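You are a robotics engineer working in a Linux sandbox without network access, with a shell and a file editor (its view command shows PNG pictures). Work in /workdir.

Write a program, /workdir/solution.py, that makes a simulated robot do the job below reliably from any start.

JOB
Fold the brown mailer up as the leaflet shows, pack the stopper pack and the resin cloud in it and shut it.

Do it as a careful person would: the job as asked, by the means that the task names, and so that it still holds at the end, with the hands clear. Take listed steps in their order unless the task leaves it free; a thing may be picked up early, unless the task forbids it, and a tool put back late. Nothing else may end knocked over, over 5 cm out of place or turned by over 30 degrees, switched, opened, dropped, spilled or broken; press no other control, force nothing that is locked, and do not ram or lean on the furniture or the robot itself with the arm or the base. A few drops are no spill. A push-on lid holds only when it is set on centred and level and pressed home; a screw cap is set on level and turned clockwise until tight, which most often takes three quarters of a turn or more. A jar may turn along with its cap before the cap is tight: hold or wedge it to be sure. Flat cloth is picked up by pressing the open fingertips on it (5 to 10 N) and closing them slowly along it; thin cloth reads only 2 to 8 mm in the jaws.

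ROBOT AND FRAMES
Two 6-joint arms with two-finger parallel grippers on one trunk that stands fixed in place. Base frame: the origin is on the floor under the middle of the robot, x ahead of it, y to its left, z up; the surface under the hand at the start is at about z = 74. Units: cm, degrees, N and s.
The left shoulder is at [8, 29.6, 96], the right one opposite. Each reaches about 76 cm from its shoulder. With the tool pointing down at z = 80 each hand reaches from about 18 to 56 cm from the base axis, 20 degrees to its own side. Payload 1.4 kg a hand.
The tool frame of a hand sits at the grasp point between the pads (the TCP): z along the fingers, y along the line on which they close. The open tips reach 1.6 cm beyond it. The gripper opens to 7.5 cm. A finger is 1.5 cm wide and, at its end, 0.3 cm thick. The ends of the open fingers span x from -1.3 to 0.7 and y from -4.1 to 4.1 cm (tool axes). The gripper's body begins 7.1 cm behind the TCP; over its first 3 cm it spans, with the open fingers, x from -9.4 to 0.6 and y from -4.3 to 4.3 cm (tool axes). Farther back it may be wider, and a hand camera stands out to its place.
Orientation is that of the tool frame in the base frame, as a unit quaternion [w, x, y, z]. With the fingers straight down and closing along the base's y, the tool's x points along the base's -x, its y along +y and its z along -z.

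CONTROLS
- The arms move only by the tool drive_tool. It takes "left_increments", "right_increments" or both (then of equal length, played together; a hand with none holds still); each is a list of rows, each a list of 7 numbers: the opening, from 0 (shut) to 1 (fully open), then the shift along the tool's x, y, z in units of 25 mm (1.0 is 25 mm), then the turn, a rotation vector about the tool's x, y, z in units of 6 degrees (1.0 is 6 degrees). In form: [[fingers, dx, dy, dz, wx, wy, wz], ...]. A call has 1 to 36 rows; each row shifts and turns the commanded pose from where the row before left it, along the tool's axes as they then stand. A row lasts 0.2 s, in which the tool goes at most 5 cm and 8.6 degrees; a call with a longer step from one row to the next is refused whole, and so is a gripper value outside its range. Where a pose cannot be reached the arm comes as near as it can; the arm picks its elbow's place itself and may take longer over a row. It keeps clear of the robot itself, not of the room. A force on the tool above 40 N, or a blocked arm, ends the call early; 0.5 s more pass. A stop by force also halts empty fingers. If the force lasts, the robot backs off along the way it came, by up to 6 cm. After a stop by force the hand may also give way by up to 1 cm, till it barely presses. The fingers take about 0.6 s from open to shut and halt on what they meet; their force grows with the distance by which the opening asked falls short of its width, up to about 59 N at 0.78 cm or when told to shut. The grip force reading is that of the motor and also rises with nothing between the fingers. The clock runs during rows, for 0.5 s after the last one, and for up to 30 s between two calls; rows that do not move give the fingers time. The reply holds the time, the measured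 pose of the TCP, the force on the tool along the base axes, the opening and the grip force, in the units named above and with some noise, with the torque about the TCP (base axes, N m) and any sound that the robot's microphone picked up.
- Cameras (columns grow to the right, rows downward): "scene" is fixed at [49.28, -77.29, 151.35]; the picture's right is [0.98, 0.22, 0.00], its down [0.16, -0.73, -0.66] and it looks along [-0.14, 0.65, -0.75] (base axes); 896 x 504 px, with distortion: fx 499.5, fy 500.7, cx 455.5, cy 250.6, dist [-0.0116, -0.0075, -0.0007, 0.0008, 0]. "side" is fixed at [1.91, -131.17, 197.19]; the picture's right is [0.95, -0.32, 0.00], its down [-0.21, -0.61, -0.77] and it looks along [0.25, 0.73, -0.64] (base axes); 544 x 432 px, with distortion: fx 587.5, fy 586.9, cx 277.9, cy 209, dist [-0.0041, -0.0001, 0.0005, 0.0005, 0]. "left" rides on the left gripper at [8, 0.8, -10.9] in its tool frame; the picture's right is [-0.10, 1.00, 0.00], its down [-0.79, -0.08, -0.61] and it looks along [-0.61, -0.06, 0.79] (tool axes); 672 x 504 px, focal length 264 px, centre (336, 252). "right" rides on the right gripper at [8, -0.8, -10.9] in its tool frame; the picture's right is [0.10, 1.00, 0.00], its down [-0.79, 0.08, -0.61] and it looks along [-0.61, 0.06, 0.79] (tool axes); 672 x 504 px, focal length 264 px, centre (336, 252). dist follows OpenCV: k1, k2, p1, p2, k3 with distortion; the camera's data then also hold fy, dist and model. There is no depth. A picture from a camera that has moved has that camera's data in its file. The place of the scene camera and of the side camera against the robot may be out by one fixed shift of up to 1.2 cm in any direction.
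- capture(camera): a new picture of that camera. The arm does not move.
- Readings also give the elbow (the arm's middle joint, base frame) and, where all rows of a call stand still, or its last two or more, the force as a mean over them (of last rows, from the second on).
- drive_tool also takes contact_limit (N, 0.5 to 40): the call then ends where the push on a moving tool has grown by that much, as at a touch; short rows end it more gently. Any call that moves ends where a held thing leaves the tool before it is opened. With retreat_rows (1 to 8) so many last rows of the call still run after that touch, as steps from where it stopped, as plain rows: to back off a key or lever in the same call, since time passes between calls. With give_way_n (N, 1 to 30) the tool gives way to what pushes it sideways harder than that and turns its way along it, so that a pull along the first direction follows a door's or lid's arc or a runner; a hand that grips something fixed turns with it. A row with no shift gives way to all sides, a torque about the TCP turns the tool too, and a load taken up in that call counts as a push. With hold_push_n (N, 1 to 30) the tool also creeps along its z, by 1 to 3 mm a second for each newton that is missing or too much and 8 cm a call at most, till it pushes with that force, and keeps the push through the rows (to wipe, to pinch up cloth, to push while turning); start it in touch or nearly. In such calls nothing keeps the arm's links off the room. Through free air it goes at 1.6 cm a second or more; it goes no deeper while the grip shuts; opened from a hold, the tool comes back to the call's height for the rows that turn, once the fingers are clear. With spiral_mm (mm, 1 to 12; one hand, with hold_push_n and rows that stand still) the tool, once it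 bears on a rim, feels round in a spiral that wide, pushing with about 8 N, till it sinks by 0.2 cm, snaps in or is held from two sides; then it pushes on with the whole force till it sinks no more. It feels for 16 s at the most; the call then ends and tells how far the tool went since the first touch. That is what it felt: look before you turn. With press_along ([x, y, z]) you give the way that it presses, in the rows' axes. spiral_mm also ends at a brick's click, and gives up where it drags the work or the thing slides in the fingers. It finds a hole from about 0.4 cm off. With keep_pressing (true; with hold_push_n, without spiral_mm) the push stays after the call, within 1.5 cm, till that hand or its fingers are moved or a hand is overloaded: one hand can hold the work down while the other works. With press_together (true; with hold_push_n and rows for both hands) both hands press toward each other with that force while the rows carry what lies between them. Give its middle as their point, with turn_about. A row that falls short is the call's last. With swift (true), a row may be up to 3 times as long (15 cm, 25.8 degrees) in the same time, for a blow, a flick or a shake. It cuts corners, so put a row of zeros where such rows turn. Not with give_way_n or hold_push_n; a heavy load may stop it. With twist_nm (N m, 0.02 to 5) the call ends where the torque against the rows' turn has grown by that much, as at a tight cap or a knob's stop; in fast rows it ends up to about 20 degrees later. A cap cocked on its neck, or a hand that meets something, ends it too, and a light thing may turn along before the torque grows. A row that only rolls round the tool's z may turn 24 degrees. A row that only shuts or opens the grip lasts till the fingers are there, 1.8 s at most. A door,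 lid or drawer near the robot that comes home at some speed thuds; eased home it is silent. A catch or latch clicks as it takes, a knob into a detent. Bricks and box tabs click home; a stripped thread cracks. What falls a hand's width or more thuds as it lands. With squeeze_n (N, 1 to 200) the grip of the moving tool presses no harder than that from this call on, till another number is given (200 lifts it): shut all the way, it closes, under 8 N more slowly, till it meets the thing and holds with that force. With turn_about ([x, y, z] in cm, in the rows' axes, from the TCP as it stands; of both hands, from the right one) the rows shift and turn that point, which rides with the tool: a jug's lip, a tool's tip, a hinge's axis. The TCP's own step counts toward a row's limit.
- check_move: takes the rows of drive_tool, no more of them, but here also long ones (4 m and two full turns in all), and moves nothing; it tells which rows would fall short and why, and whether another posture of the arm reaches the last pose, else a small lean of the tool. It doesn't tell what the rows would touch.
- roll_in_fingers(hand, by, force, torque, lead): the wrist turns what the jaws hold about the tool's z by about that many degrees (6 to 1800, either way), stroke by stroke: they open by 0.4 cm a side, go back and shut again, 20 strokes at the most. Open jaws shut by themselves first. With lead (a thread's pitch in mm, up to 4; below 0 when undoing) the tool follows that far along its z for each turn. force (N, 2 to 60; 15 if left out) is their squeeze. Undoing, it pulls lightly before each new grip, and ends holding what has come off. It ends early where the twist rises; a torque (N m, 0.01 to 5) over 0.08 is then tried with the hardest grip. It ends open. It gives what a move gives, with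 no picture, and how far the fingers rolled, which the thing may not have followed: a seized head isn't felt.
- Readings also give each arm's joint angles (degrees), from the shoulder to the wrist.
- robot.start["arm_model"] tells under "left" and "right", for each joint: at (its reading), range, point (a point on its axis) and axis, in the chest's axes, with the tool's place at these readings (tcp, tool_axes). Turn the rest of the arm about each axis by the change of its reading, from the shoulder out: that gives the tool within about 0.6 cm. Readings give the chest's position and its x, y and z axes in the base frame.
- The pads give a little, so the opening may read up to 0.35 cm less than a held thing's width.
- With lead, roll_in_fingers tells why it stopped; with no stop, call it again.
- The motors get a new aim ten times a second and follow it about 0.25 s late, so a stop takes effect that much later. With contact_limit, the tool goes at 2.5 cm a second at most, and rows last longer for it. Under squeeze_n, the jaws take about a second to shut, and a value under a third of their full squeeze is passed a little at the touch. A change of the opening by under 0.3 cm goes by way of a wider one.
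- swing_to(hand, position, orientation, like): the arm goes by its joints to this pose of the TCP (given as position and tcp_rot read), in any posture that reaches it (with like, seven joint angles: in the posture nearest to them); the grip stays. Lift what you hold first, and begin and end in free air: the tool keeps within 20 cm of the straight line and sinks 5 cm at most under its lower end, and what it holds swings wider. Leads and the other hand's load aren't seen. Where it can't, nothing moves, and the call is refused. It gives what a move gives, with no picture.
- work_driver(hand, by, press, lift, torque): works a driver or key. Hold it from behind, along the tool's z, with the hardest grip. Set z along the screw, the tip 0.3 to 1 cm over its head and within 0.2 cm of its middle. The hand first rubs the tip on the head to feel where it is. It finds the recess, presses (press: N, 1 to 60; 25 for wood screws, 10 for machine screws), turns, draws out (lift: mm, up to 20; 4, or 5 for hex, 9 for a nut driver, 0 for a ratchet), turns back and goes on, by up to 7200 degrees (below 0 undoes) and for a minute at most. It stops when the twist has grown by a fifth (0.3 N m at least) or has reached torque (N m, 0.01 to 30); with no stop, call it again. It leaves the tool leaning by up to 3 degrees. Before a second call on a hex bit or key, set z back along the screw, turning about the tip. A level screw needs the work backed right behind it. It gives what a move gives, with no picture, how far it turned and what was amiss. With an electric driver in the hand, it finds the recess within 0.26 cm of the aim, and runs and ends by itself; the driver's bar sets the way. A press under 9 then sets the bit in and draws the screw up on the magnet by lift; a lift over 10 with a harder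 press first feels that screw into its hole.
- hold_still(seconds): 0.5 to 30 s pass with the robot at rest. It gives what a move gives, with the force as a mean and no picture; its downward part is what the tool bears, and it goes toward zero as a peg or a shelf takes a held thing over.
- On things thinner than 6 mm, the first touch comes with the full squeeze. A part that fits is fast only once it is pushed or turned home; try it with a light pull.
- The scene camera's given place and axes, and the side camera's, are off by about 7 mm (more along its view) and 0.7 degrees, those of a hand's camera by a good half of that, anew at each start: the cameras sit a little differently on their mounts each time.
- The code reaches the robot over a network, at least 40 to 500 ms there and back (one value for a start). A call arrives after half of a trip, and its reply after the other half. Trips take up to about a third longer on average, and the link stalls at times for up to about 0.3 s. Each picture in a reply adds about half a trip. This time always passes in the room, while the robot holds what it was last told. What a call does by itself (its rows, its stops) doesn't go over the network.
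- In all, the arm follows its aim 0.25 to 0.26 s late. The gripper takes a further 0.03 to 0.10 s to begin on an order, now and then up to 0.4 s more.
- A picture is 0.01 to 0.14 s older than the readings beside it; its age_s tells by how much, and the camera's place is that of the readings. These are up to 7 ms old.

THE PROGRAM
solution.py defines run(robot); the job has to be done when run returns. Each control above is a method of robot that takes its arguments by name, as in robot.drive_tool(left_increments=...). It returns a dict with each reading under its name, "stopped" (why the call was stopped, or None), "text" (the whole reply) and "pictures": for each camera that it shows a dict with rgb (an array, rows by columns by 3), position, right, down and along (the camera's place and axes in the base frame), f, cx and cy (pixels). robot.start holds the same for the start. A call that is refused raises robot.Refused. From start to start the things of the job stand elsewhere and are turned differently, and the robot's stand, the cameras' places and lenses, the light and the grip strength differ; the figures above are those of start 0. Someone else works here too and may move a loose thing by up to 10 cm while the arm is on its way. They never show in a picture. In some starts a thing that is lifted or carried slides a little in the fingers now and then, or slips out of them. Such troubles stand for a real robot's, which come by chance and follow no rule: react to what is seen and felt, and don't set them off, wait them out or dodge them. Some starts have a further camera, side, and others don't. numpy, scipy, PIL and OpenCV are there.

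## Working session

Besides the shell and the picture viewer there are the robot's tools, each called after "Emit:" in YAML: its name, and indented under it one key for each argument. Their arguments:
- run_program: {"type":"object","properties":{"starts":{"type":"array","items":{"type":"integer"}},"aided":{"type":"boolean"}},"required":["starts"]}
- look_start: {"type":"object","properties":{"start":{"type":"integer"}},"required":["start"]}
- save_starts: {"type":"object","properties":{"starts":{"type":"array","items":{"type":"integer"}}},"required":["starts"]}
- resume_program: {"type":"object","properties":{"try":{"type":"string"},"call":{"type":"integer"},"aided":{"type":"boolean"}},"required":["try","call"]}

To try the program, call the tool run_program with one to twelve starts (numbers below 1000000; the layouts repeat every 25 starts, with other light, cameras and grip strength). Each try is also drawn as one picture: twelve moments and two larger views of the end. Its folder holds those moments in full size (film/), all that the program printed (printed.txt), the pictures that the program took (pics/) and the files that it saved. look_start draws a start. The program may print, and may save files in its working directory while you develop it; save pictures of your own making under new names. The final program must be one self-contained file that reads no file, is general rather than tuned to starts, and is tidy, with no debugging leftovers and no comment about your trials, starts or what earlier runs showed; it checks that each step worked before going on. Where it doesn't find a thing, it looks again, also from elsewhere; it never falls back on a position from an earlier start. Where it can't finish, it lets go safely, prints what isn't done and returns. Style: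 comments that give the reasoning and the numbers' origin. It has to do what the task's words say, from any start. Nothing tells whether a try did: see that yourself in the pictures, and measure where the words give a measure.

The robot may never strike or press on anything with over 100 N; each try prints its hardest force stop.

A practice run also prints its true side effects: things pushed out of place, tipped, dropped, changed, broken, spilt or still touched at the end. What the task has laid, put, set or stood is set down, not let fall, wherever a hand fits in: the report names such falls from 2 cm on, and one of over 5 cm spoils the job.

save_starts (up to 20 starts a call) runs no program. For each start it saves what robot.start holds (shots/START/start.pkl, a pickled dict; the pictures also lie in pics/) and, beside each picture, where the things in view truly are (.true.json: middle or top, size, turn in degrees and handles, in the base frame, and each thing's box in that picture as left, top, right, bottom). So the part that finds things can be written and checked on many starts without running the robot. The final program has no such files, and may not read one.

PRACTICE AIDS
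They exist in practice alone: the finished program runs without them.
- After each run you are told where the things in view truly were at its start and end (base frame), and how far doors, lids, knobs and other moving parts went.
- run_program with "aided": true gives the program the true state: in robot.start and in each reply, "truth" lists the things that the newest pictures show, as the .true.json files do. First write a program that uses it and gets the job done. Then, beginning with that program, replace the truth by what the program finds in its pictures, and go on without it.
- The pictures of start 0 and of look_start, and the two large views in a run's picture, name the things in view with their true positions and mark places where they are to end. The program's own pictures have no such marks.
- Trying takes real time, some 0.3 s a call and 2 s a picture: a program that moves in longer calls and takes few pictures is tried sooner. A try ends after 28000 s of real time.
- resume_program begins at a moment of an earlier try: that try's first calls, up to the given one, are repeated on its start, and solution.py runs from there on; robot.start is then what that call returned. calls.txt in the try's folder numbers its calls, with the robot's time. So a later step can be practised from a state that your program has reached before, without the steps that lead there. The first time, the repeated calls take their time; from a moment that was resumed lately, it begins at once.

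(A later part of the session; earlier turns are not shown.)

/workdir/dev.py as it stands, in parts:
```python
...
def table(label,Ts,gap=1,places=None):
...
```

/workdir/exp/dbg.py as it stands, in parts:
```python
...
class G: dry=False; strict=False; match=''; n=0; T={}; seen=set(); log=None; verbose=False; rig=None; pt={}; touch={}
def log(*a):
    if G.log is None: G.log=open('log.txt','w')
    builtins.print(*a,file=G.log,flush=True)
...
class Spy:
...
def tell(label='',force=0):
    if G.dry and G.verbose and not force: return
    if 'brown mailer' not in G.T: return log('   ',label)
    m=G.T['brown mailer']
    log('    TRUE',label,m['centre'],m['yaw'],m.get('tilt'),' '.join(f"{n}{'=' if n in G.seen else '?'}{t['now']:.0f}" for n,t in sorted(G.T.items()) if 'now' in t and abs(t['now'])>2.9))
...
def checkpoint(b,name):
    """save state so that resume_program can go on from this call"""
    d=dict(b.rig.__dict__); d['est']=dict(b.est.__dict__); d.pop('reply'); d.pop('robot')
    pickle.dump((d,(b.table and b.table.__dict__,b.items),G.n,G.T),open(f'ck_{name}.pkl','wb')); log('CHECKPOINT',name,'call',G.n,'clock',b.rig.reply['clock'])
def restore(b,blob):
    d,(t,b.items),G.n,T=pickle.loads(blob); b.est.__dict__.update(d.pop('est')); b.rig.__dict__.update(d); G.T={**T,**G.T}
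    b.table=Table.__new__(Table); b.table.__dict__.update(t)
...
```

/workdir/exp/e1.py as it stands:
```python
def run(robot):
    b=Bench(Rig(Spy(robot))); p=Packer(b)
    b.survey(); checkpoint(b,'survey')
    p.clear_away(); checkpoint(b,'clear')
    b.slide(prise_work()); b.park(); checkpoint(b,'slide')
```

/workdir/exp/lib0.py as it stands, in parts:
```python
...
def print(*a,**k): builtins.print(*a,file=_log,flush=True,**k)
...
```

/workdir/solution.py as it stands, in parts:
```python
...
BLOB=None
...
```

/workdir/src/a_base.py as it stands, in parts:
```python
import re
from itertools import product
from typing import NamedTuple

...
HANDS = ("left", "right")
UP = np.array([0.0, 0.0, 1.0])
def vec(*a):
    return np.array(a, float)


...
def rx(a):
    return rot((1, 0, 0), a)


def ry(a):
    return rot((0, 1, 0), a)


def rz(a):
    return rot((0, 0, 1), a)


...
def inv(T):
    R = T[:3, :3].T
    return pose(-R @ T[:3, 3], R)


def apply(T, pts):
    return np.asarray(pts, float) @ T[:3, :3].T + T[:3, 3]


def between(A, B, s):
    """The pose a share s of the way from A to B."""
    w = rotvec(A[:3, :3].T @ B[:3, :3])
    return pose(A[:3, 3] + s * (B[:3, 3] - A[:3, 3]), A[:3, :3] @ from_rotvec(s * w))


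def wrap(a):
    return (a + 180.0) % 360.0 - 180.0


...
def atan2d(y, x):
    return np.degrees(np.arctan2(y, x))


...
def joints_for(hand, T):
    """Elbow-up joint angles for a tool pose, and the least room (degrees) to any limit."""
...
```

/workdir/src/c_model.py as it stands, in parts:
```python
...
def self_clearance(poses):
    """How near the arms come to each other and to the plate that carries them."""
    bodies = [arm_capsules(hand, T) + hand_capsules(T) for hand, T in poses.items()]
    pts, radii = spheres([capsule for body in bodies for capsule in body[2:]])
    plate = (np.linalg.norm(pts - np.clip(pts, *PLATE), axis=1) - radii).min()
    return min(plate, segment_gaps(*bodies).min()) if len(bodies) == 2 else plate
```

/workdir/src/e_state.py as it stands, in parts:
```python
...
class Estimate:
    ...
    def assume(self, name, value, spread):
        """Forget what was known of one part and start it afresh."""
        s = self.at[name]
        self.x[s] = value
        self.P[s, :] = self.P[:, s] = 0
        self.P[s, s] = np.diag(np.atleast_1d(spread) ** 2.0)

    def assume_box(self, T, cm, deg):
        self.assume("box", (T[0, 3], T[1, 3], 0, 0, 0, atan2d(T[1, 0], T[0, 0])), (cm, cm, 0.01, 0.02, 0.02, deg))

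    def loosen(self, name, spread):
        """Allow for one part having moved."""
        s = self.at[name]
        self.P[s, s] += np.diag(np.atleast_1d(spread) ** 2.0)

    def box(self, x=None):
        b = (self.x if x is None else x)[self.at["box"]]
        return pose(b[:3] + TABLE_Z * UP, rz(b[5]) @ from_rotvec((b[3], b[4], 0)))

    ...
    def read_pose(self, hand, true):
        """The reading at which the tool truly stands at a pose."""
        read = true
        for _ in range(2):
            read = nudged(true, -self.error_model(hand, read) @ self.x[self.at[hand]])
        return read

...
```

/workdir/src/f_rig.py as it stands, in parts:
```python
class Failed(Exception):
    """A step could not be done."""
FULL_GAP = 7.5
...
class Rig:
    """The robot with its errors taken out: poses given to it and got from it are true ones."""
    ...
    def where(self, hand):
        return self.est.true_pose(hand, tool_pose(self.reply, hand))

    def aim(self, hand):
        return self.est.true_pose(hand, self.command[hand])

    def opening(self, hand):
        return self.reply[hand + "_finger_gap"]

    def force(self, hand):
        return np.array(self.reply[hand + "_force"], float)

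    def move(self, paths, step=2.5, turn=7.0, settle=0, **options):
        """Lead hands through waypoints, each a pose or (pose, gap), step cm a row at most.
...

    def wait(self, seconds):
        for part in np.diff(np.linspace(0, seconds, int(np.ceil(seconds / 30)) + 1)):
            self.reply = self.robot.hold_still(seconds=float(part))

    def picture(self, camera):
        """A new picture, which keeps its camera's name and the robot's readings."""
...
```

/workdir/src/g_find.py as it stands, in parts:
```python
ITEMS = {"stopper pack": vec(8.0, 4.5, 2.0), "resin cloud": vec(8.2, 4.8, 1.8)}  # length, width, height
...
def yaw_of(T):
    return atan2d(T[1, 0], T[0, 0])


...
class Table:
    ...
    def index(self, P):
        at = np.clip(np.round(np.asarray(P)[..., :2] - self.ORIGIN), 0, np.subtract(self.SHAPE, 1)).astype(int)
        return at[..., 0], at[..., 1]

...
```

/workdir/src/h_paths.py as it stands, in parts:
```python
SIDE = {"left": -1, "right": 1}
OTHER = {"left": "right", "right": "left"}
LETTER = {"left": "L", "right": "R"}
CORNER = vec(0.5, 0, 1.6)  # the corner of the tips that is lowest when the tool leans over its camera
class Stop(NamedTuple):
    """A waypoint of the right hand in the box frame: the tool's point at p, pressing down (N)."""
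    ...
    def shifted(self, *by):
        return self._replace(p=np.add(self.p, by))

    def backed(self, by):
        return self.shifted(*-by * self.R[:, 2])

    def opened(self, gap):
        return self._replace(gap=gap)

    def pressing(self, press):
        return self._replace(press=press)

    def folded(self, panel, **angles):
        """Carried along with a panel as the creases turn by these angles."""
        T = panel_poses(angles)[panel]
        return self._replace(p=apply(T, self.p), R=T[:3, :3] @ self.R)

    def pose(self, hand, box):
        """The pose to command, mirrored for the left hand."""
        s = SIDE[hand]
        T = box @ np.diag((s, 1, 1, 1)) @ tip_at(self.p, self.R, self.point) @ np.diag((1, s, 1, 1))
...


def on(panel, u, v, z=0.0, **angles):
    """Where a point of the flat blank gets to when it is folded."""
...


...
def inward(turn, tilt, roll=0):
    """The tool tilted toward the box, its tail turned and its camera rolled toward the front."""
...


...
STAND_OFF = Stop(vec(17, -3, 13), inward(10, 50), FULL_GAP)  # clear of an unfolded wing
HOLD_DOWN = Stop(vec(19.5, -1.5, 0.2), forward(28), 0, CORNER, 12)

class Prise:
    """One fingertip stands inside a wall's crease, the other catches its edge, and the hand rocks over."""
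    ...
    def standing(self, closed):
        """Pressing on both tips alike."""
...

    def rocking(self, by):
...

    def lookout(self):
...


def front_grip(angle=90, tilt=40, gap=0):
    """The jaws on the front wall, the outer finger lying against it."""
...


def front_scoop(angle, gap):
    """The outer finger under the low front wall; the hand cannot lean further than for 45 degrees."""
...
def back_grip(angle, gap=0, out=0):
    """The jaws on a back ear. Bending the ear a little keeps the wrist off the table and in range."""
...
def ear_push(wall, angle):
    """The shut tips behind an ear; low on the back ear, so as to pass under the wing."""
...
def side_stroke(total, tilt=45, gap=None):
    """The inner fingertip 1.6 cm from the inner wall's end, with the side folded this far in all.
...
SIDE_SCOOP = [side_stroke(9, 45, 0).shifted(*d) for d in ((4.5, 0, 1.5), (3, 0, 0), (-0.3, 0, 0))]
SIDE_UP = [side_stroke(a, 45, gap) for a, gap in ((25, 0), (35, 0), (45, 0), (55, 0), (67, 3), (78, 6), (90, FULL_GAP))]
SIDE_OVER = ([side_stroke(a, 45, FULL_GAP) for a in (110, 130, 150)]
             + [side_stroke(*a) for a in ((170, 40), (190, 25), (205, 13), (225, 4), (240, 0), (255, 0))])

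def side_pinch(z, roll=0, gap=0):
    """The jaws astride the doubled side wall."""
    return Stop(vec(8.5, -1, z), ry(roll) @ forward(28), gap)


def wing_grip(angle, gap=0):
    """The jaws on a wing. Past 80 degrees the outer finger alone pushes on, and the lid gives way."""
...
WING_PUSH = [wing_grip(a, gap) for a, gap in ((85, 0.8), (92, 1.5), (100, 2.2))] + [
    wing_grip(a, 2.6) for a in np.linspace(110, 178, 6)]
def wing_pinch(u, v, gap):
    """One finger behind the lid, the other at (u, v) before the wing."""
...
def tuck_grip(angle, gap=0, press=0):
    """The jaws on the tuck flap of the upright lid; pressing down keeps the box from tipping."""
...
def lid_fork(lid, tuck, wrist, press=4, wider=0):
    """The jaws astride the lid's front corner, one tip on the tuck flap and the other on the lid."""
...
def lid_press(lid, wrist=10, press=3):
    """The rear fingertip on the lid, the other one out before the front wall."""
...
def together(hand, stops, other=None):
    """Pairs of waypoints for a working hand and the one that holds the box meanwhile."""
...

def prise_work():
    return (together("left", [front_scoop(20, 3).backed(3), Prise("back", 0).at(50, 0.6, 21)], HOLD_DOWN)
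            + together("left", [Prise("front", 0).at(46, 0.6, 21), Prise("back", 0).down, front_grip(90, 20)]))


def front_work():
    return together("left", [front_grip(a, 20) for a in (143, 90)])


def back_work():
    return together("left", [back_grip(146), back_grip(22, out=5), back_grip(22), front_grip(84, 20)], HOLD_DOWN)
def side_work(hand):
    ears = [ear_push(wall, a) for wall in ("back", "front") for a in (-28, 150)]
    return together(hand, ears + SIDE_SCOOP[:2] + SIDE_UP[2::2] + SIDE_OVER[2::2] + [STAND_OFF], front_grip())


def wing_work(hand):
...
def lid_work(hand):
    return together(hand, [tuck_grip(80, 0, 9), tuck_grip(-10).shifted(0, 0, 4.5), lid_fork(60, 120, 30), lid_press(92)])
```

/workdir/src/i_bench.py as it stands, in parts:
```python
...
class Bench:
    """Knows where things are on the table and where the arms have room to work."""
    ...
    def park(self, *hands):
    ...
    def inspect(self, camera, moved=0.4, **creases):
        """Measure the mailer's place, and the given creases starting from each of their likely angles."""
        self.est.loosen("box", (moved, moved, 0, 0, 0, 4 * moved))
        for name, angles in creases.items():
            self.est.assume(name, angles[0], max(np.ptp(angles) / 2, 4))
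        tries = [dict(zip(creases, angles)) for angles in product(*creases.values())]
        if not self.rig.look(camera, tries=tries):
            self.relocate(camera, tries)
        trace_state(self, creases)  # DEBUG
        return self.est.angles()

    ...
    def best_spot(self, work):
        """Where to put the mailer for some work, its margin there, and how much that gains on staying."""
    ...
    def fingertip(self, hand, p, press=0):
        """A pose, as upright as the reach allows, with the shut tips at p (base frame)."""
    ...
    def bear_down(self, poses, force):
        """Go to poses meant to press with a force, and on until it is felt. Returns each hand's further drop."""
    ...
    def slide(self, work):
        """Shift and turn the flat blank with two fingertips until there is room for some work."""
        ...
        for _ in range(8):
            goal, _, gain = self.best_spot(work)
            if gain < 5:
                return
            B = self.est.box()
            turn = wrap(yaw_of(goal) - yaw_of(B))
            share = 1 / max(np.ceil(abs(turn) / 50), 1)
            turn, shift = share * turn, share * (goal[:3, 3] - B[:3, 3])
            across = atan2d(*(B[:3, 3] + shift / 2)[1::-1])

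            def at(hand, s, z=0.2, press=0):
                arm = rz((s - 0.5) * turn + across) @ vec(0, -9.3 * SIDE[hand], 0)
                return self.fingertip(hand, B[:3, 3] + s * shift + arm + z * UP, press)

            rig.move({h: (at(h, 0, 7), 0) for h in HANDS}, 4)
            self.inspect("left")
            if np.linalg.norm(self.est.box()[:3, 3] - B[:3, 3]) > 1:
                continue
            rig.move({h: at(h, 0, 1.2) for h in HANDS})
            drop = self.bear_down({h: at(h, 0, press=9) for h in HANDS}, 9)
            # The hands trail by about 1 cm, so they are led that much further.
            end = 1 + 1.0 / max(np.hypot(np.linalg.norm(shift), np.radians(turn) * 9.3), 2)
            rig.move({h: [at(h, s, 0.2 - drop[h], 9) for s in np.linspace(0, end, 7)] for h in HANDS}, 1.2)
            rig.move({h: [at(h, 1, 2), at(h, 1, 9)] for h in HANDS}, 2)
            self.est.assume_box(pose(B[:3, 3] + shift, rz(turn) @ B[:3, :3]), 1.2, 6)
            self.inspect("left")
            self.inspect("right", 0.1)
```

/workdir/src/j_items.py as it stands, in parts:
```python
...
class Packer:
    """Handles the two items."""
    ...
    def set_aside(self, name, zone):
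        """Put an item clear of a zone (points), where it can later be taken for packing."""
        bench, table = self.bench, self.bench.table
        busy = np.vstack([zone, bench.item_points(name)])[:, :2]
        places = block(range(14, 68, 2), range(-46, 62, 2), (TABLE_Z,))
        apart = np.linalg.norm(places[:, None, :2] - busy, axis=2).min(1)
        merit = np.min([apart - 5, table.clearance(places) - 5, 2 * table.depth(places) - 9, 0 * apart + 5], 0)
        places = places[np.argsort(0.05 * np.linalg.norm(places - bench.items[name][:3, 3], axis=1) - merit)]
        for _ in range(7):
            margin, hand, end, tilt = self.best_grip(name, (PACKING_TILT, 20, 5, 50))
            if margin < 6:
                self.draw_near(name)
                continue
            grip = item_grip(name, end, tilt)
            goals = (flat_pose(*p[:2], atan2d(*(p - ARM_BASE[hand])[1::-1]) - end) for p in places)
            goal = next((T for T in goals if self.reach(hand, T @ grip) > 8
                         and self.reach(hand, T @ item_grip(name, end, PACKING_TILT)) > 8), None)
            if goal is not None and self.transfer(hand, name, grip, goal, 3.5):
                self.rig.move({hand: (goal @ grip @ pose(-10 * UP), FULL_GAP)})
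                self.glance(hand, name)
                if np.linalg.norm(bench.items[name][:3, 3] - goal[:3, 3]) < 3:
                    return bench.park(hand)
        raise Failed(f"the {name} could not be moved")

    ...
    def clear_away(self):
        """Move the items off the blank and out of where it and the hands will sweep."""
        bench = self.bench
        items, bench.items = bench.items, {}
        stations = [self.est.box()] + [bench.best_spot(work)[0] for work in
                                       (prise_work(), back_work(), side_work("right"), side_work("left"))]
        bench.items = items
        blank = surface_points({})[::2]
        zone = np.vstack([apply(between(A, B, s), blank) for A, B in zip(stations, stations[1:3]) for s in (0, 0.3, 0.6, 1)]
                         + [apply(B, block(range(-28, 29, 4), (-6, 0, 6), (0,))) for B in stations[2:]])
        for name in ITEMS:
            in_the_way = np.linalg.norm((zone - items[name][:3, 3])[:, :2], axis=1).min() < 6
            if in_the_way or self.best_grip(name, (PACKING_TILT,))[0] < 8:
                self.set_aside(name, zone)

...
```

```bash
cd /workdir && python3 - <<'EOF'
s=open('src/h_paths.py').read()
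a=s.index('def prise_work'); b=s.index('def front_work')
s=s[:a]+'''def prise_work():
    return together("left", [Prise("front", 0).at(46, 0.6, 21), Prise("front", 0).down])


def scoop_work():
    return together("left", [front_scoop(20, 3).backed(3), Prise("back", 0).at(50, 0.6, 21), Prise("back", 0).down],
                    HOLD_DOWN)


'''+s[b:]
a=s.index('SIDE_UP ='); b=s.index('def side_pinch')
s=s[:a]+'''SIDE_ROLL = {a[0]: side_stroke(*a) for a in (
    (25, 45, 0), (35, 45, 0), (45, 45, 0), (55, 45, 0), (67, 45, 3), (78, 45, 6), (90, 45, 7.5), (110, 45, 7.5),
    (130, 45, 7.5), (150, 45, 7.5), (170, 40), (190, 25), (205, 13), (225, 4), (240, 0), (255, 0))}


'''+s[b:]
s=s.replace("SIDE_UP[2::2] + SIDE_OVER[2::2]","[SIDE_ROLL[a] for a in (45, 90, 150, 190, 255)]")
s=s.replace("HOLD_DOWN = Stop","LID_LOOKOUT = Stop(vec(16, -2, 24), inward(10, 52), FULL_GAP)\nHOLD_DOWN = Stop")
s=s.replace('''    return together(hand, [tuck_grip(80, 0, 9), tuck_grip(-10).shifted(0, 0, 4.5), lid_fork(60, 120, 30), lid_press(92)])''','''    return together(hand, [tuck_grip(80, 0, 9), tuck_grip(-10).shifted(0, 0, 4.5), lid_fork(60, 120, 30),
                           lid_press(92), LID_LOOKOUT])''')
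open('src/h_paths.py','w').write(s)

s=open('src/i_bench.py').read()
s=s.replace('''        for name, angles in creases.items():
            self.est.assume(name, angles[0], max(np.ptp(angles) / 2, 4))
        tries = [dict(zip(creases, angles)) for angles in product(*creases.values())]
''','''        for name, angle in self.est.angles().items():
            self.est.loosen(name, 0.3 + 0.02 * abs(angle))
        for name, angles in creases.items():
            self.est.assume(name, angles[0], max(np.ptp(angles) / 2, 4))
        tries = [dict(zip(creases, angles)) for angles in zip(*creases.values())]
''')
a=s.index('            across = atan2d'); b=s.index('            self.est.assume_box(pose(B[:3, 3] + shift')
s=s[:a]+'''            # The fingertips stand abreast as the robot sees them, but if possible on the two side walls.
            across = atan2d(*(B[:3, 3] + shift / 2)[1::-1]) - 90 - turn / 2
            across += np.clip(wrap(yaw_of(B) - across), -25, 25)

            def at(hand, s, z=0.2, press=0, lead=0):
                arm = rz(s * turn + across) @ vec(9.3 * SIDE[hand], 0, 0)
                return self.fingertip(hand, B[:3, 3] + s * shift + arm + z * UP + lead, press)

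            def behind(hand, s):
                return (apply(at(hand, s), CORNER) - apply(rig.where(hand), CORNER)) * (1, 1, 0)

            rig.move({h: (at(h, 0, 9), 0) for h in HANDS}, 4)
            self.inspect("right")
            if np.linalg.norm(self.est.box()[:3, 3] - B[:3, 3]) > 1:
                continue
            rig.move({h: at(h, 0, 1.2) for h in HANDS})
            drop = self.bear_down({h: at(h, 0, press=9) for h in HANDS}, 9)
            stood, lead = {h: behind(h, 0) for h in HANDS}, dict.fromkeys(HANDS, 0)
            rig.move({h: [at(h, s, 0.2 - drop[h], 9) for s in np.linspace(0, 1, 7)] for h in HANDS}, 1.2)
            # The soft arms trail by some 2 cm, so they are led on by what is missing.
            for _ in range(3):
                lead = {h: np.clip(lead[h] + 0.9 * (behind(h, 1) - stood[h]), -3, 3) for h in HANDS}
                rig.move({h: at(h, 1, 0.2 - drop[h], 9, lead[h]) for h in HANDS}, 0.8)
            rig.move({h: [at(h, 1, 0.3), at(h, 1, 2), at(h, 1, 9)] for h in HANDS}, 1.5)
'''+s[b:]
s=s.replace('''            self.inspect("right", 0.1)\n''','')
open('src/i_bench.py','w').write(s)
s=open('src/a_base.py').read().replace("from itertools import product\n",""); open('src/a_base.py','w').write(s)
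s=open('src/j_items.py').read()
s=s.replace("(prise_work(), back_work(),","(prise_work(), scoop_work(), back_work(),").replace("stations[2:]])","stations[3:]])").replace("np.argsort(0.05 *","np.argsort(0.12 *")
open('src/j_items.py','w').write(s)
EOF
cat > src/k_fold.py <<'EOF'


class Folder:
    """The folds. A crease keeps about six tenths of what it is bent, more if held, so each is overbent."""

    def __init__(self, bench):
        self.bench, self.rig, self.est = bench, bench.rig, bench.est
        self.holder = None  # the hand that has the front wall in its jaws
        self.held_down = False  # whether the right hand pins the flat side to the table

    def go(self, hand, stops, step=1.5, turn=7, **options):
        self.rig.move({hand: [(s.pose(hand, self.est.box()), s.gap) for s in stops]}, step, turn, **options)
        trace_stop(self, hand, stops[-1])  # DEBUG

    def clamp(self, hand):
        self.rig.move({hand: (None, 0)}, squeeze_n=200)
        if not 0.08 < self.rig.opening(hand) < 0.8:
            raise Failed("the jaws missed the card")

    def furthest(self, hand, stop_at, angles):
        """The largest of the angles whose waypoint the arm reaches."""
        def reached(angle):
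            T = self.est.read_pose(hand, stop_at(angle).pose(hand, self.est.box()))
            return joints_for(hand, T)[1] > 2 and self_clearance({hand: T}) > 0.3

        return max(filter(reached, angles), default=angles[0])

    def fold(self, hand, lookout, likely, least, act, tries=4):
        """Work on a crease, the first of those whose likely angles are given, until it is seen to stay folded."""
        crease = next(iter(likely))
        for attempt in range(tries):
            log("== fold", crease, attempt)  # DEBUG
            try:
                act()
            except Failed as why:
                log("   failed:", why)  # DEBUG
                self.rig.back_off(hand)
            self.go(hand, [lookout], 3, squeeze_n=200)
            if self.bench.inspect(hand, 0.8, **likely)[crease] >= least - attempt:
                return
        raise Failed(f"the crease '{crease}' does not stay folded")

    def hold_down(self):
        if not self.held_down:
            self.go("right", [HOLD_DOWN.pressing(0).shifted(0, 0, z) for z in (9, 1.2)], 4)
            self.held_down = True
            self.bench.bear_down({"right": HOLD_DOWN.pose("right", self.est.box())}, HOLD_DOWN.press)

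    def let_up(self):
        if self.held_down:
            self.rig.move({"right": [pose(z * UP) @ self.rig.where("right") for z in (0.5, 6)]}, 1.5)
        self.held_down = False
        self.bench.park("right")

    def take_front(self, hand, tilt=40):
        """Grip the standing front wall, by which the box is held and moved."""
        if self.holder == hand:
            return
        self.leave_front()
        for tries_left in (2, 1, 0):
            self.go(hand, [front_grip(self.est.angles()["front"], tilt).backed(5).shifted(2, 0, 0).opened(4)], 4)
            grip = front_grip(self.bench.inspect(hand)["front"], tilt)
            self.go(hand, [grip.backed(4).opened(3.5), grip.opened(3.5)], 1)
            try:
                self.clamp(hand)
                break
            except Failed:
                self.rig.back_off(hand)
                if not tries_left:
                    raise
        self.go(hand, [front_grip(a, tilt) for a in np.linspace(self.est.angles()["front"], 90, 4)], 1)
        self.est.assume("front", 90, 2)
        self.holder = hand

    def leave_front(self):
        if self.holder:
            hand, self.holder = self.holder, None
            self.rig.move({hand: [(None, 3), self.rig.aim(hand) @ pose(-6 * UP)]}, 1.5)
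            self.bench.park(hand)

    def carry(self, work):
        """Move the box by its front wall to where there is room for some work."""
        goal, _, gain = self.bench.best_spot(work)
        if gain > 3:
            self.bench.park(OTHER[self.holder])
            B = self.est.box()
            grip = inv(B) @ self.rig.aim(self.holder)
            self.rig.move({self.holder: [between(B, goal, s) @ grip for s in np.linspace(0, 1, 5)]}, 2, 5)
            self.est.assume_box(goal, 0.5, 3)

    def make_room(self, work):
        """Slide the flat blank if it has to."""
        if self.bench.best_spot(work)[2] >= 5:
            self.let_up()
            self.bench.slide(work)
            self.bench.park("right")

    def prise(self, wall):
        """Lift the front or back wall far enough off the table for a finger to get under it."""
        rig = self.rig

        def act():
            self.make_room(prise_work() if wall == "front" else scoop_work())
            path = Prise(wall, max(self.est.angles()[wall], 0))
            for height in (6, 1.2 + path.height):
                self.go("left", [path.down.shifted(0, 0, height)], 3.5, squeeze_n=200)
                self.bench.inspect("left", 0.3)
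            self.go("left", [path.down.shifted(0, 0, 0.8)], 0.6)
            drop = self.bench.bear_down({"left": path.standing(0).pose("left", self.est.box())}, 14)["left"]
            # 16 N get the tip to slide up to the edge; 8 N then hold it there without buckling the card.
            self.go("left", [path.standing(0.5).opened(5).shifted(0, 0, -drop)], settle=5, squeeze_n=16)
            if wall == "back":
                self.hold_down()
            by = self.furthest("left", lambda a: path.at(a, 0.6, 21), range(30, 56, 2))
            self.go("left", [s.shifted(0, 0, -drop) for s in path.rocking(by)], 2, 8, squeeze_n=8)
            if rig.opening("left") > 5.2:
                rig.wait(6)
            rest = 0.56 * (by - 10)
            free = path.at(rest, 0.2)
            self.go("left", [path.at(rest, 0.6, 15).opened(5), *[free.pressing(15)] * 3,
                             free.shifted(0, 0, 0.35), free.shifted(3, 0, 1.8)], 0.6, 4)

        self.fold("left", Prise(wall, 0).lookout(), {wall: (22, 30, 12, 2)}, 16 if wall == "front" else 20, act, 6)

    def raise_front(self):
        def act():
            self.holder = None
            if self.est.angles()["front"] < 11:
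                self.prise("front")
            if self.est.angles()["front"] > 50:
                self.take_front("left", 20)
            else:
                self.make_room(scoop_work())
                self.hold_down()
                self.go("left", [Stop(vec(9, -11, 7), rx(25) @ inward(0, 20), 3)], 4)
                angle = self.bench.inspect("left")["front"]
                under = front_scoop(angle, 3).shifted(0, -0.5, 0)
                self.go("left", [under.backed(3), under], 1)
                self.go("left", [front_scoop(angle, 1.4), front_scoop(45, 0.4)], 0.5)
                self.clamp("left")
            self.let_up()
            if not self.holder:
                self.go("left", [front_grip(a, 20) for a in np.linspace(45, 90, 5)], 1)
            self.holder = "left"
            self.est.assume("front", 90, 3)
            self.carry(front_work())
            most = self.furthest("left", lambda a: front_grip(a, 20), range(125, 146))
            over = [front_grip(a, 20) for a in np.linspace(90, most, 7)]
            self.go("left", over, 1, 5)
            self.rig.wait(HOLD)
            self.go("left", over[::-1], 1)
            self.carry(back_work())
            self.hold_down()
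            self.holder = None
            grip = front_grip(86, 20)
            self.go("left", [grip, grip.opened(3), grip.opened(3).backed(6)])

        self.fold("left", WALL_LOOKOUT, {"front": (86, 65, 40, 20)}, 84, act)

    def raise_back(self):
        def act():
            self.hold_down()
            angle = self.est.angles()["back"]
            self.go("left", [back_grip(angle, 4.5, 5), back_grip(angle, 4.5, 4)], 2.5)
            angle = self.bench.inspect("left", 0.3)["back"]
            self.go("left", [back_grip(angle, 4.5, 3.5), back_grip(angle, 4.5)], 0.7)
            self.clamp("left")
            most = self.furthest("left", back_grip, range(125, 148))
            self.go("left", [back_grip(a) for a in np.linspace(angle, most, 13)], 1, 5)
            self.rig.wait(HOLD)
            self.go("left", [back_grip(a) for a in np.linspace(most, 86, 7)], 1)
            self.go("left", [back_grip(86, 3), back_grip(86, 3, 5)])

        self.fold("left", STAND_OFF, {"back": (86, 65, 40, 20)}, 85, act)

    def stand_by(self, hand, work):
        """The other hand holds the box where this one has room, and this one looks at it."""
        self.take_front(OTHER[hand])
        if self.held_down:
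            self.let_up()
        self.carry(work)
        self.go(hand, [STAND_OFF], 4)
        self.bench.inspect(hand)

    def fold_ear(self, hand, wall):
        crease = wall + "_ear" + LETTER[hand]
        most = 155 if wall == "front" else 150

        def act():
            start = ear_push(wall, self.est.angles()[crease] - 28)
            self.go(hand, [start.shifted(4.5, 0, 2), start], 3)
            self.go(hand, [ear_push(wall, a) for a in np.linspace(self.est.angles()[crease] - 28, most, 13)], 0.7)
            self.rig.wait(4)
            self.go(hand, [ear_push(wall, a) for a in np.linspace(most, 65, 5)] + [ear_push(wall, 65).backed(5)], 1.2)

        self.fold(hand, STAND_OFF, {crease: (85, 60, 30, 0)}, 62, act)

    def roll_side(self, hand):
        """Raise a side wall, roll it over the ears and press its tab home."""
        rig = self.rig
        names = [part + LETTER[hand] for part in ("outer", "top", "inner")]

        def scoop():
            # The holder tips the box by 7 degrees, so that the fingertips get under the far end.
            grip = rig.aim(self.holder)
            pivot = self.est.box() @ pose((-8.84 * SIDE[hand], 0, 0))
            self.go(hand, [SIDE_SCOOP[0].shifted(-2, -1, 5), SIDE_SCOOP[0]], 3)
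            rig.move({self.holder: pivot @ pose(R=ry(-7 * SIDE[hand])) @ inv(pivot) @ grip}, 1, 3)
            try:
                self.go(hand, SIDE_SCOOP[1:] + [side_stroke(12, 45, 0)], 0.7)
            finally:
                rig.move({self.holder: grip}, 0.5, 3)

        def act():
            outer, top, inner = (self.est.angles()[name] for name in names)
            total = outer + top + inner
            if total < 12:
                scoop()
            else:
                gap = np.interp(total, (55, 90), (0, FULL_GAP))
                touch = side_stroke(90, 45, gap)._replace(p=on("innerR", 20.3, -1, -1, outerR=outer, topR=top, innerR=inner))
                self.go(hand, [touch.shifted(5, 0, 5), touch.shifted(5, 0, 0), touch], 2)
            self.go(hand, [stop for angle, stop in SIDE_ROLL.items() if angle > min(1.2 * total, 230)], 0.8)
            self.go(hand, [side_pinch(2.4, 0, 1.3)], 0.5)
            self.go(hand, [side_pinch(2.0, -3, 1.3), side_pinch(2.0, -3)], 0.5, settle=4, squeeze_n=22)
            for z in (1.4, 0.9, 0.4):
                if "click" not in rig.reply["text"]:
                    self.go(hand, [side_pinch(z, -5)], 0.3)
            self.go(hand, [side_pinch(1.6), side_pinch(2.2, 0, 3), side_pinch(6, 0, 5), side_pinch(12, 0, FULL_GAP)],
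                    squeeze_n=200)

        self.fold(hand, STAND_OFF, dict(zip(names, ((90, 50, 45, 0), (80, 40, 0, 0), (100, 50, 0, 0)))), 84, act)

    def fold_wing(self, hand):
        crease = "wing" + LETTER[hand]

        def act():
            angle = self.est.angles()[crease]
            if angle < 55:
                self.go(hand, [wing_grip(angle).backed(6).opened(5), wing_grip(angle).opened(5)], 2)
                self.clamp(hand)
                self.go(hand, [wing_grip(a) for a in np.linspace(angle, 80, 9)], 1, 6)
                self.go(hand, WING_PUSH, 0.5, 5)
                self.go(hand, [wing_grip(a, 2.6) for a in np.linspace(178, 80, 6)] + [wing_grip(80, 2.6).backed(5)], 1.2)
            else:
                # Pinched flat against the lid, a wing comes back to just square.
                self.go(hand, [wing_pinch(14, 2.7, 6).shifted(0, -0.0, 0)], 3)
                self.go(hand, [wing_pinch(7, 2.5, 5.5), wing_pinch(5, 2.8, 5)], 0.8)
                self.go(hand, [wing_pinch(4.2, 3.8, 3.3), wing_pinch(4.4, 5.0, 0.6)], 0.5, settle=1)
                self.go(hand, [wing_pinch(5, 3, 5), wing_pinch(8, 2.3, 6), wing_pinch(14, 2.3, 6)], 1.2)

        self.fold(hand, STAND_OFF, {crease: (88, 65, 35, 0)}, 85, act)

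    def fold_tuck(self, hand):
        def act():
            angle = self.est.angles()["tuck"]
            astride = tuck_grip(angle - 10).opened(7)
            self.go(hand, [astride.shifted(6, 0, 5), astride.shifted(0, 0, 4.5), astride], 2)
            self.go(hand, [tuck_grip(angle)], 1)
            self.clamp(hand)
            self.go(hand, [tuck_grip(a, 0, 9) for a in np.linspace(angle, 80, 9)], 1, 5)
            self.go(hand, [tuck_grip(a, gap, 10) for a, gap in
                           ((85, 0.8), (92, 1.5), (100, 2.5), (110, 3.2), (118, 3.2), (125, 3.2))], 0.5, 5)
            self.rig.wait(3)
            self.go(hand, [tuck_grip(a, 3.2) for a in (110, 90, 70, 55)] + [tuck_grip(55, 3.2).backed(5)], 1.2)

        self.fold(hand, LID_LOOKOUT, {"tuck": (55, 75, 30, 0), "lid": (1, 1, 1, 1)}, 38, act)

    def shut(self, hand):
        """Only the tuck flap's spring against the front wall holds the lid, so it is bent no further than needed."""
        def act():
            lid, tuck = max(self.est.angles()["lid"], 0), self.est.angles()["tuck"]
            if lid < 60 or tuck < 80:
                over = lid_fork(lid, min(tuck, 60) - 5, 3, 0, 4.5).shifted(0, 0, 3 + lid / 12)
                self.go(hand, [over.shifted(4, 0, 2), over], 2)
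                self.go(hand, [lid_fork(lid, t, 3, 3, wider) for t, wider in ((60, 4), (75, 3), (90, 1.5))], 0.7, 5)
                # At 120 degrees the flap's end passes 1.4 cm inside the front wall.
                self.go(hand, [lid_fork(max(a, lid), t, wrist) for a, t, wrist in (
                    (10, 100, 3), (20, 108, 3), (30, 114, 3), (40, 120, 12), (50, 120, 22), (60, 120, 30), (70, 120, 30))], 0.7, 5)
                self.go(hand, [lid_press(75, 22)], 0.7, 5)
            else:
                self.go(hand, [lid_press(lid, press=0).shifted(0, 0, z) for z in (6, 1)], 2)
            self.go(hand, [lid_press(88), lid_press(92, press=7)], 0.7, 5)
            self.rig.wait(30)
            self.go(hand, [lid_press(90, press=0).shifted(0, 0, z) for z in (1, 11)], 1)

        self.fold(hand, LID_LOOKOUT, {"lid": (91, 70, 70, 45, 20), "tuck": (89, 104, 60, 65, 65)}, 87, act)
EOF
cat > src/l_run.py <<'EOF'


def steps(bench):
    """The job in the leaflet's order; each step is named before it is done."""
    folder, packer = Folder(bench), Packer(bench)
    G.folder, G.packer = folder, packer  # DEBUG

    def side(hand):
        folder.stand_by(hand, side_work(hand))
        folder.fold_ear(hand, "back")
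        folder.fold_ear(hand, "front")

    def wings():
        for hand in HANDS:
            folder.stand_by(hand, wing_work(hand))
            folder.fold_wing(hand)

    def lid():
        hand = max(HANDS, key=lambda h: bench.best_spot(lid_work(h))[1])
        folder.carry(lid_work(hand))
        folder.leave_front()
        bench.park(OTHER[hand])
        folder.go(hand, [LID_LOOKOUT], 4)
        bench.inspect(hand)
        folder.fold_tuck(hand)
        folder.shut(hand)

    def pack():
        folder.leave_front()
        for name in ITEMS:
            packer.pack(name)

    return [("survey", bench.survey),
            ("clear", packer.clear_away),
            ("pf", lambda: folder.prise("front")),
            ("pb", lambda: folder.prise("back")),
            ("front", folder.raise_front),
            ("back", folder.raise_back),
            ("earsR", lambda: side("right")),
            ("sideR", lambda: folder.roll_side("right")),
            ("earsL", lambda: side("left")),
            ("sideL", lambda: folder.roll_side("left")),
            ("pack", pack),
            ("wings", wings),
            ("lid", lid),
            ("end", bench.park)]
EOF
python3 - <<'EOF'
s=open('/workdir/src/h_paths.py').read()
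s=s.replace("LID_LOOKOUT = ","WALL_LOOKOUT = Stop(vec(17, 2, 10), inward(0, 35), 4.5)\nHOLD = 30\nLID_LOOKOUT = ",1)
open('/workdir/src/h_paths.py','w').write(s)
s=open('/workdir/src/f_rig.py').read()
s=s.replace('''    def wait(self''','''    def back_off(self, hand):
        """Stop pushing, let go, and draw the fingers out the way they point."""
        T = self.where(hand)
        out = T @ pose(-5 * UP)
        try:
            self.move({hand: [T, (None, max(self.opening(hand) + 1, 3)), pose(UP) @ out, pose(6 * UP) @ out]},
                      1.5, squeeze_n=200)
        except Failed:
            pass  # as far as it goes will do

    def wait(self''')
open('/workdir/src/f_rig.py','w').write(s)
s=open('/workdir/exp/dbg.py').read()
s=s.replace("(b.table and b.table.__dict__,b.items),G.n","(b.table and b.table.__dict__,b.items,[{k:v for k,v in o.__dict__.items() if k not in('bench','rig','est')} for o in (G.folder,G.packer)]),G.n")
s=s.replace("d,(t,b.items),G.n,T=pickle.loads(blob);","d,(t,b.items,o),G.n,T=pickle.loads(blob); G.folder.__dict__.update(o[0]); G.packer.__dict__.update(o[1]);")
s+='''def trace_stop(f,h,s):
    rig=f.rig; B=rig.est.box(); k=SIDE[h]; a=apply(inv(B)@rig.where(h),s.point*(1,k,1))*(k,1,1)
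    log('   .',G.n,h[0],s.p.round(1),'off',(a-s.p).round(1),'F',np.round(rig.force(h)@B[:3,:3]*(k,1,1)).astype(int),'g',round(rig.opening(h),1))
    if G.pics: rig.picture(h if G.pics is True else G.pics); tell()
G.pics=False
def main(robot,last='end',pics=()):
    b=Bench(Rig(Spy(robot))); S=steps(b); names=[n for n,_ in S]; i=0
    if BLOB: restore(b,BLOB); i=names.index(AFTER)+1
    for n,f in S[i:names.index(last)+1]:
        G.pics=n in pics
        try: f()
        except Failed as e: log('FAILED',n,e); b.rig.picture('scene'); tell(); return b
        checkpoint(b,n)
    b.rig.picture('scene'); tell('END'); return b
'''
open('/workdir/exp/dbg.py','w').write(s)
s=open('/workdir/mk').read()
s=s.replace('''read()))" >>''','''read())+';AFTER='+repr('$2'.split('ck_')[1][:-4]))" >>''')
open('/workdir/mk','w').write(s)
open('/workdir/lg','w').write('''#!/usr/bin/env python3
# lg [run number] [from checkpoint] [to checkpoint]; V=1 shows waypoints
import sys,re,glob,os
a=sys.argv[1:]+['']*3
d=sorted(glob.glob(f'/workdir/runs/{int(a[0]):03d}*' if a[0].isdigit() else '/workdir/runs/*'))[-1]; on=not a[1]; out='#### '+os.path.basename(d)
for l in open(d+'/log.txt'):
    l=re.sub(r' +',' ',re.sub(r'\\[ +','[',l.strip())).replace('_ear','E').replace('. ',' ').replace('.]',']').replace('np.float64','') if not l.startswith('   .') else '.'+re.sub(r' +',' ',re.sub(r'\\[ +','[',l[4:].strip()))
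    if l.startswith('CHECKPOINT'):
        n=l.split(); on=on or n[1]==a[1]
        if on: out+=f'\\n@{n[1]} {n[3]} t={float(n[5]):.0f}'
        if n[1]==a[2]: break
    elif on and (l[0]!='.' or os.environ.get('V')): out+=(' ' if l[:2]=='==' and out.split('\\n')[-1][0]=='@' else '\\n')+l[:260].replace('STATE ','')
print(out)
''')
EOF
echo "def run(robot): main(robot)" > exp/e1.py; ./mk exp/e1.py; git add -A src exp >/dev/null; git -c user.name=x -c user.email=x commit -qm v2
```

```text
bash: git: command not found
bash: git: command not found
```

Emit:
run_program:
  starts: [0,19]
  aided: true

```text
start 0: the program ran to its end; ended at 845 s after 429 calls; force stops 6, the hardest at 44 N; side effects: mailer front is still touched; picture: runs/060_start0/film.png
truly, at the start (base frame, cm): brown mailer middle [44.7, 9.5, 74.1], turned -96.0 degrees; stopper pack middle [35.6, -30.9, 75.0], turned 92.0 degrees; brown mailer inside top [45.1, 9.5, 74.3], turned -96.0 degrees; resin cloud middle [40.2, 46.5, 74.9], turned -17.0 degrees; brown mailer right front ear middle [35.5, -0.4, 74.1], turned to -0.0 degrees (shut 90.0, open 0.0); brown mailer left front ear middle [37.7, 21.0, 74.1], turned to -0.0 degrees (shut 90.0, open 0.0); brown mailer right wall top middle [43.2, -5.9, 74.1], turned to -0.0 degrees (shut 90.0, open 0.0); brown mailer right outer wall middle [43.5, -2.4, 74.1], turned to -0.0 degrees (shut 90.0, open 0.0); brown mailer right inner wall middle [42.9, -9.3, 74.1], turned to -0.0 degrees (shut 90.0, open 0.0); brown mailer front wall middle [36.5, 10.3, 74.1], turned to 0.0 degrees (shut 90.0, open 0.0); brown mailer left outer wall middle [45.9, 21.5, 74.1], turned to -0.0 degrees (shut 90.0, open 0.0); brown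 mailer left wall top middle [46.3, 24.9, 74.1], turned to -0.0 degrees (shut 90.0, open 0.0); brown mailer left inner wall middle [46.6, 28.3, 74.1], turned to -0.0 degrees (shut 90.0, open 0.0); brown mailer right back ear middle [51.8, -2.0, 74.1], turned to 0.0 degrees (shut 90.0, open 0.0); brown mailer left back ear middle [53.9, 19.4, 74.1], turned to 0.0 degrees (shut 90.0, open 0.0); brown mailer back wall middle [53.0, 8.7, 74.1], turned to -0.0 degrees (shut 90.0, open 0.0)
truly, at the end (base frame, cm): brown mailer middle [49.5, 11.7, 74.2], turned -95.0 degrees; stopper pack middle [39.4, -45.3, 76.1], turned 154.0 degrees; brown mailer inside top [49.9, 11.7, 74.3], turned -95.0 degrees; resin cloud middle [45.0, 45.6, 74.9], turned 22.0 degrees; brown mailer left front ear middle [45.3, 22.9, 77.3], turned to -0.8 degrees (shut 90.0, open 0.0); brown mailer front wall middle [44.3, 12.2, 77.3], turned to 89.0 degrees (shut 90.0, open 0.0); brown mailer left outer wall middle [50.6, 23.7, 74.3], turned to 0.5 degrees (shut 90.0, open 0.0); brown mailer right inner wall middle [48.1, -4.0, 78.3], turned to 0.6 degrees (shut 90.0, open 0.0); brown mailer left wall top middle [50.9, 27.1, 74.3], turned to 1.0 degrees (shut 90.0, open 0.0); brown mailer left back ear middle [57.0, 21.8, 76.9], turned to -4.0 degrees (shut 90.0, open 0.0); brown mailer back wall middle [56.0, 11.1, 77.0], turned to 64.6 degrees (shut 90.0, open 0.0); brown mailer right wall top middle [48.1, -3.4, 75.0], turned to 74.2 degrees (shut 90.0, open 0.0); brown mailer left inner wall middle [51.2, 30.5, 74.4], turned to 0.0 degrees (shut 90.0, open 0.0); brown mailer right front ear middle [45.6, 2.7, 77.2], turned to 69.3 degrees (shut 90.0, open 0.0); brown mailer left lid wing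 middle [60.4, 20.7, 84.4], turned to -0.4 degrees (shut 90.0, open 0.0); brown mailer right outer wall middle [48.4, -0.2, 74.4], turned to 4.9 degrees (shut 90.0, open 0.0)
truly, parts that move: brown mailer right front ear turns from 90 (shut) to 0 (open) degrees: -0 at the start, -13.8 to 139.5 on the way, 69.3 at the end; brown mailer left front ear turns from 90 (shut) to 0 (open) degrees: -0 at the start, -13.8 to 1.1 on the way, -0.8 at the end; brown mailer right wall top turns from 90 (shut) to 0 (open) degrees: -0 at the start, -0.4 to 138.1 on the way, 74.2 at the end; brown mailer right outer wall turns from 90 (shut) to 0 (open) degrees: -0 at the start, -3.6 to 8.7 on the way, 4.9 at the end; brown mailer right inner wall turns from 90 (shut) to 0 (open) degrees: -0 at the start, -4.4 to 7.7 on the way, 0.6 at the end; brown mailer front wall turns from 90 (shut) to 0 (open) degrees: 0 at the start, 0 to 143.1 on the way, 89 at the end; brown mailer left outer wall turns from 90 (shut) to 0 (open) degrees: -0 at the start, -0.3 to 3 on the way, 0.5 at the end; brown mailer left wall top turns from 90 (shut) to 0 (open) degrees: -0 at the start, -0 to 1.1 on the way, 1 at the end

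start 19: the program ran to its end; ended at 100 s after 66 calls; force stops 0; side effects: order cloud is still touched; picture: runs/060_start19/film.png
truly, at the start (base frame, cm): brown mailer middle [42.9, 29.2, 74.2], turned -4.0 degrees; stopper pack middle [65.5, 14.4, 75.0], turned 109.0 degrees; brown mailer inside top [42.9, 29.6, 74.3], turned -4.0 degrees; resin cloud middle [19.7, 52.7, 74.9], turned -164.0 degrees; brown mailer left wall top middle [27.5, 30.4, 74.2], turned to -0.0 degrees (shut 90.0, open 0.0); brown mailer left inner wall middle [24.1, 30.7, 74.2], turned to -0.0 degrees (shut 90.0, open 0.0); brown mailer left back ear middle [32.8, 38.2, 74.2], turned to -0.0 degrees (shut 90.0, open 0.0); brown mailer left outer wall middle [30.9, 30.1, 74.2], turned to -0.0 degrees (shut 90.0, open 0.0); brown mailer left lid wing middle [34.2, 46.4, 74.2], turned to -0.0 degrees (shut 90.0, open 0.0); brown mailer left front ear middle [31.6, 21.9, 74.2], turned to -0.0 degrees (shut 90.0, open 0.0); brown mailer back wall middle [43.5, 37.5, 74.2], turned to -0.1 degrees (shut 90.0, open 0.0); brown mailer lid middle [44.1, 45.6, 74.2], turned to 0.0 degrees (shut 90.0, open 0.0); brown mailer front wall middle [42.3, 21.0, 74.2], turned to -0.0 degrees (shut 90.0, open 0.0); brown mailer tuck flap middle [44.7, 53.4, 74.2], turned to 0.0 degrees (shut 90.0, open 0.0); brown mailer right back ear middle [54.2, 36.6, 74.2], turned to -0.0 degrees (shut 90.0, open 0.0); brown mailer right outer wall middle [54.9, 28.3, 74.2], turned to -0.0 degrees (shut 90.0, open 0.0)
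truly, at the end (base frame, cm): brown mailer middle [42.9, 29.2, 74.2], turned -4.0 degrees; stopper pack middle [66.1, 12.8, 75.0], turned 163.0 degrees; brown mailer inside top [42.9, 29.6, 74.3], turned -4.0 degrees; resin cloud middle [17.1, 48.1, 74.9], turned -164.0 degrees; brown mailer left lid wing middle [34.2, 46.4, 74.2], turned to -0.0 degrees (shut 90.0, open 0.0); brown mailer left back ear middle [32.8, 38.2, 74.2], turned to -0.0 degrees (shut 90.0, open 0.0); brown mailer left inner wall middle [24.1, 30.7, 74.2], turned to -0.0 degrees (shut 90.0, open 0.0); brown mailer left wall top middle [27.5, 30.4, 74.2], turned to -0.0 degrees (shut 90.0, open 0.0); brown mailer left outer wall middle [30.9, 30.1, 74.2], turned to -0.0 degrees (shut 90.0, open 0.0); brown mailer lid middle [44.1, 45.6, 74.2], turned to 0.0 degrees (shut 90.0, open 0.0); brown mailer tuck flap middle [44.7, 53.4, 74.2], turned to 0.0 degrees (shut 90.0, open 0.0); brown mailer back wall middle [43.5, 37.5, 74.2], turned to -0.1 degrees (shut 90.0, open 0.0); brown mailer left front ear middle [31.6, 21.9, 74.2], turned to -0.0 degrees (shut 90.0, open 0.0); brown mailer front wall middle [42.3, 21.0, 74.2], turned to -0.0 degrees (shut 90.0, open 0.0); brown mailer right lid wing middle [54.1, 44.9, 74.2], turned to -0.0 degrees (shut 90.0, open 0.0); brown mailer right back ear middle [54.2, 36.6, 74.2], turned to -0.0 degrees (shut 90.0, open 0.0)
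truly, parts that move: brown mailer left wall top turns from 90 (shut) to 0 (open) degrees: -0 at the start, -0 to -0 on the way, -0 at the end; brown mailer left inner wall turns from 90 (shut) to 0 (open) degrees: -0 at the start, -0 to -0 on the way, -0 at the end; brown mailer left back ear turns from 90 (shut) to 0 (open) degrees: -0 at the start, -0 to -0 on the way, -0 at the end; brown mailer left outer wall turns from 90 (shut) to 0 (open) degrees: -0 at the start, -0 to -0 on the way, -0 at the end; brown mailer left lid wing turns from 90 (shut) to 0 (open) degrees: -0 at the start, -0 to -0 on the way, -0 at the end; brown mailer left front ear turns from 90 (shut) to 0 (open) degrees: -0 at the start, -0 to -0 on the way, -0 at the end; brown mailer back wall turns from 90 (shut) to 0 (open) degrees: -0.1 at the start, -0.1 to -0.1 on the way, -0.1 at the end; brown mailer lid turns from 90 (shut) to 0 (open) degrees: 0 at the start, 0 to 0 on the way, 0 at the end
```

```bash
cd /workdir; ./lg 60; ./lg 61; ls -l --time-style=full-iso runs/06[01]*/log.txt runs/06[01]*/solution.py
```

```text
#### 060_start19
SURVEY edge 46 38 [6, 3] [0 0.06] [0.01 0.06] [0.05 0.1 ]
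35 42.1 30.2 -3 err -0.9 1.0 1 m 288/308
35 item stopper pack [64.9 15.9] 0 err [-0.56 1.52] 1
35 item resin cloud [18.1 53.3] 0 err [-1.64 0.64] 3
@survey 35 t=47
spot [42 30 -3] -> [42 30 -3] 18 18
spot [42 30 -3] -> [48 22 -65] 11 -127
spot [42 30 -3] -> [44 20 -55] 7 -127
spot [42 30 -3] -> [42 22 -80] 12 -245
spot [42 30 -3] -> [48 20 -80] 17 -140
grip stopper pack ((8.30794582764922), 'left', 180, 50)
38 item stopper pack [67.8 15.2] 0.03 err [-1.17 1.76] 2
grip stopper pack ((-7.376931595952016), 'left', 180, 50)
40 item stopper pack [70.6 14.4] 0.02 err [0.08 1.37] 3
grip stopper pack ((-22.35990450941044), 'left', 180, 50)
42 item stopper pack [70.7 14.1] 0.03 err [0.2 1.1] 3
grip stopper pack (18, 'left', 180, 35)
48 item stopper pack [60.8 16.6] 0.02 err [-0.5 1.09] 2
59 item stopper pack [64.5 14.5] 0.08 err [-1.55 1.69] 2
grip resin cloud ((-21.599999809265135), 'left', 0, 35)
grip resin cloud ((-3.2), 'left', 0, 20)
62 item resin cloud [18.2 53.6] 0.08 err [-1.52 0.85] 0
!! close 65 -1.8
65 >> left hand out of reach, approached as far as the arm can: row 6 (row 6: the arm would meet the robot's body; short by 0.5 cm and 0.0 degrees)
FAILED clear a move ended early: out of reach
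TRUE [42.9, 29.2, 74.2] -4.0 0
-rw-r--r-- 1 agent agent 18940 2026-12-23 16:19:01.764530808 +0000 runs/060_start0/log.txt
-rw-r--r-- 1 agent agent 91797 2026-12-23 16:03:48.512661503 +0000 runs/060_start0/solution.py
-rw-r--r-- 1 agent agent  1433 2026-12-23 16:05:29.213747101 +0000 runs/060_start19/log.txt
-rw-r--r-- 1 agent agent 91797 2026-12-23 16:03:49.099093680 +0000 runs/060_start19/solution.pyTraceback (most recent call last):
  File "/workdir/./lg", line 5, in <module>
    d=sorted(glob.glob(f'/workdir/runs/{int(a[0]):03d}*' if a[0].isdigit() else '/workdir/runs/*'))[-1]; on=not a[1]; out='#### '+os.path.basename(d)
      ~~~~~~~~~~~~~~~~~~~~~~~~~~~~~~~~~~~~~~~~~~~~~~~~~~~~~~~~~~~~~~~~~~~~~~~~~~~~~~~~~~~~~~~~~~~~~^^^^
IndexError: list index out of range
```

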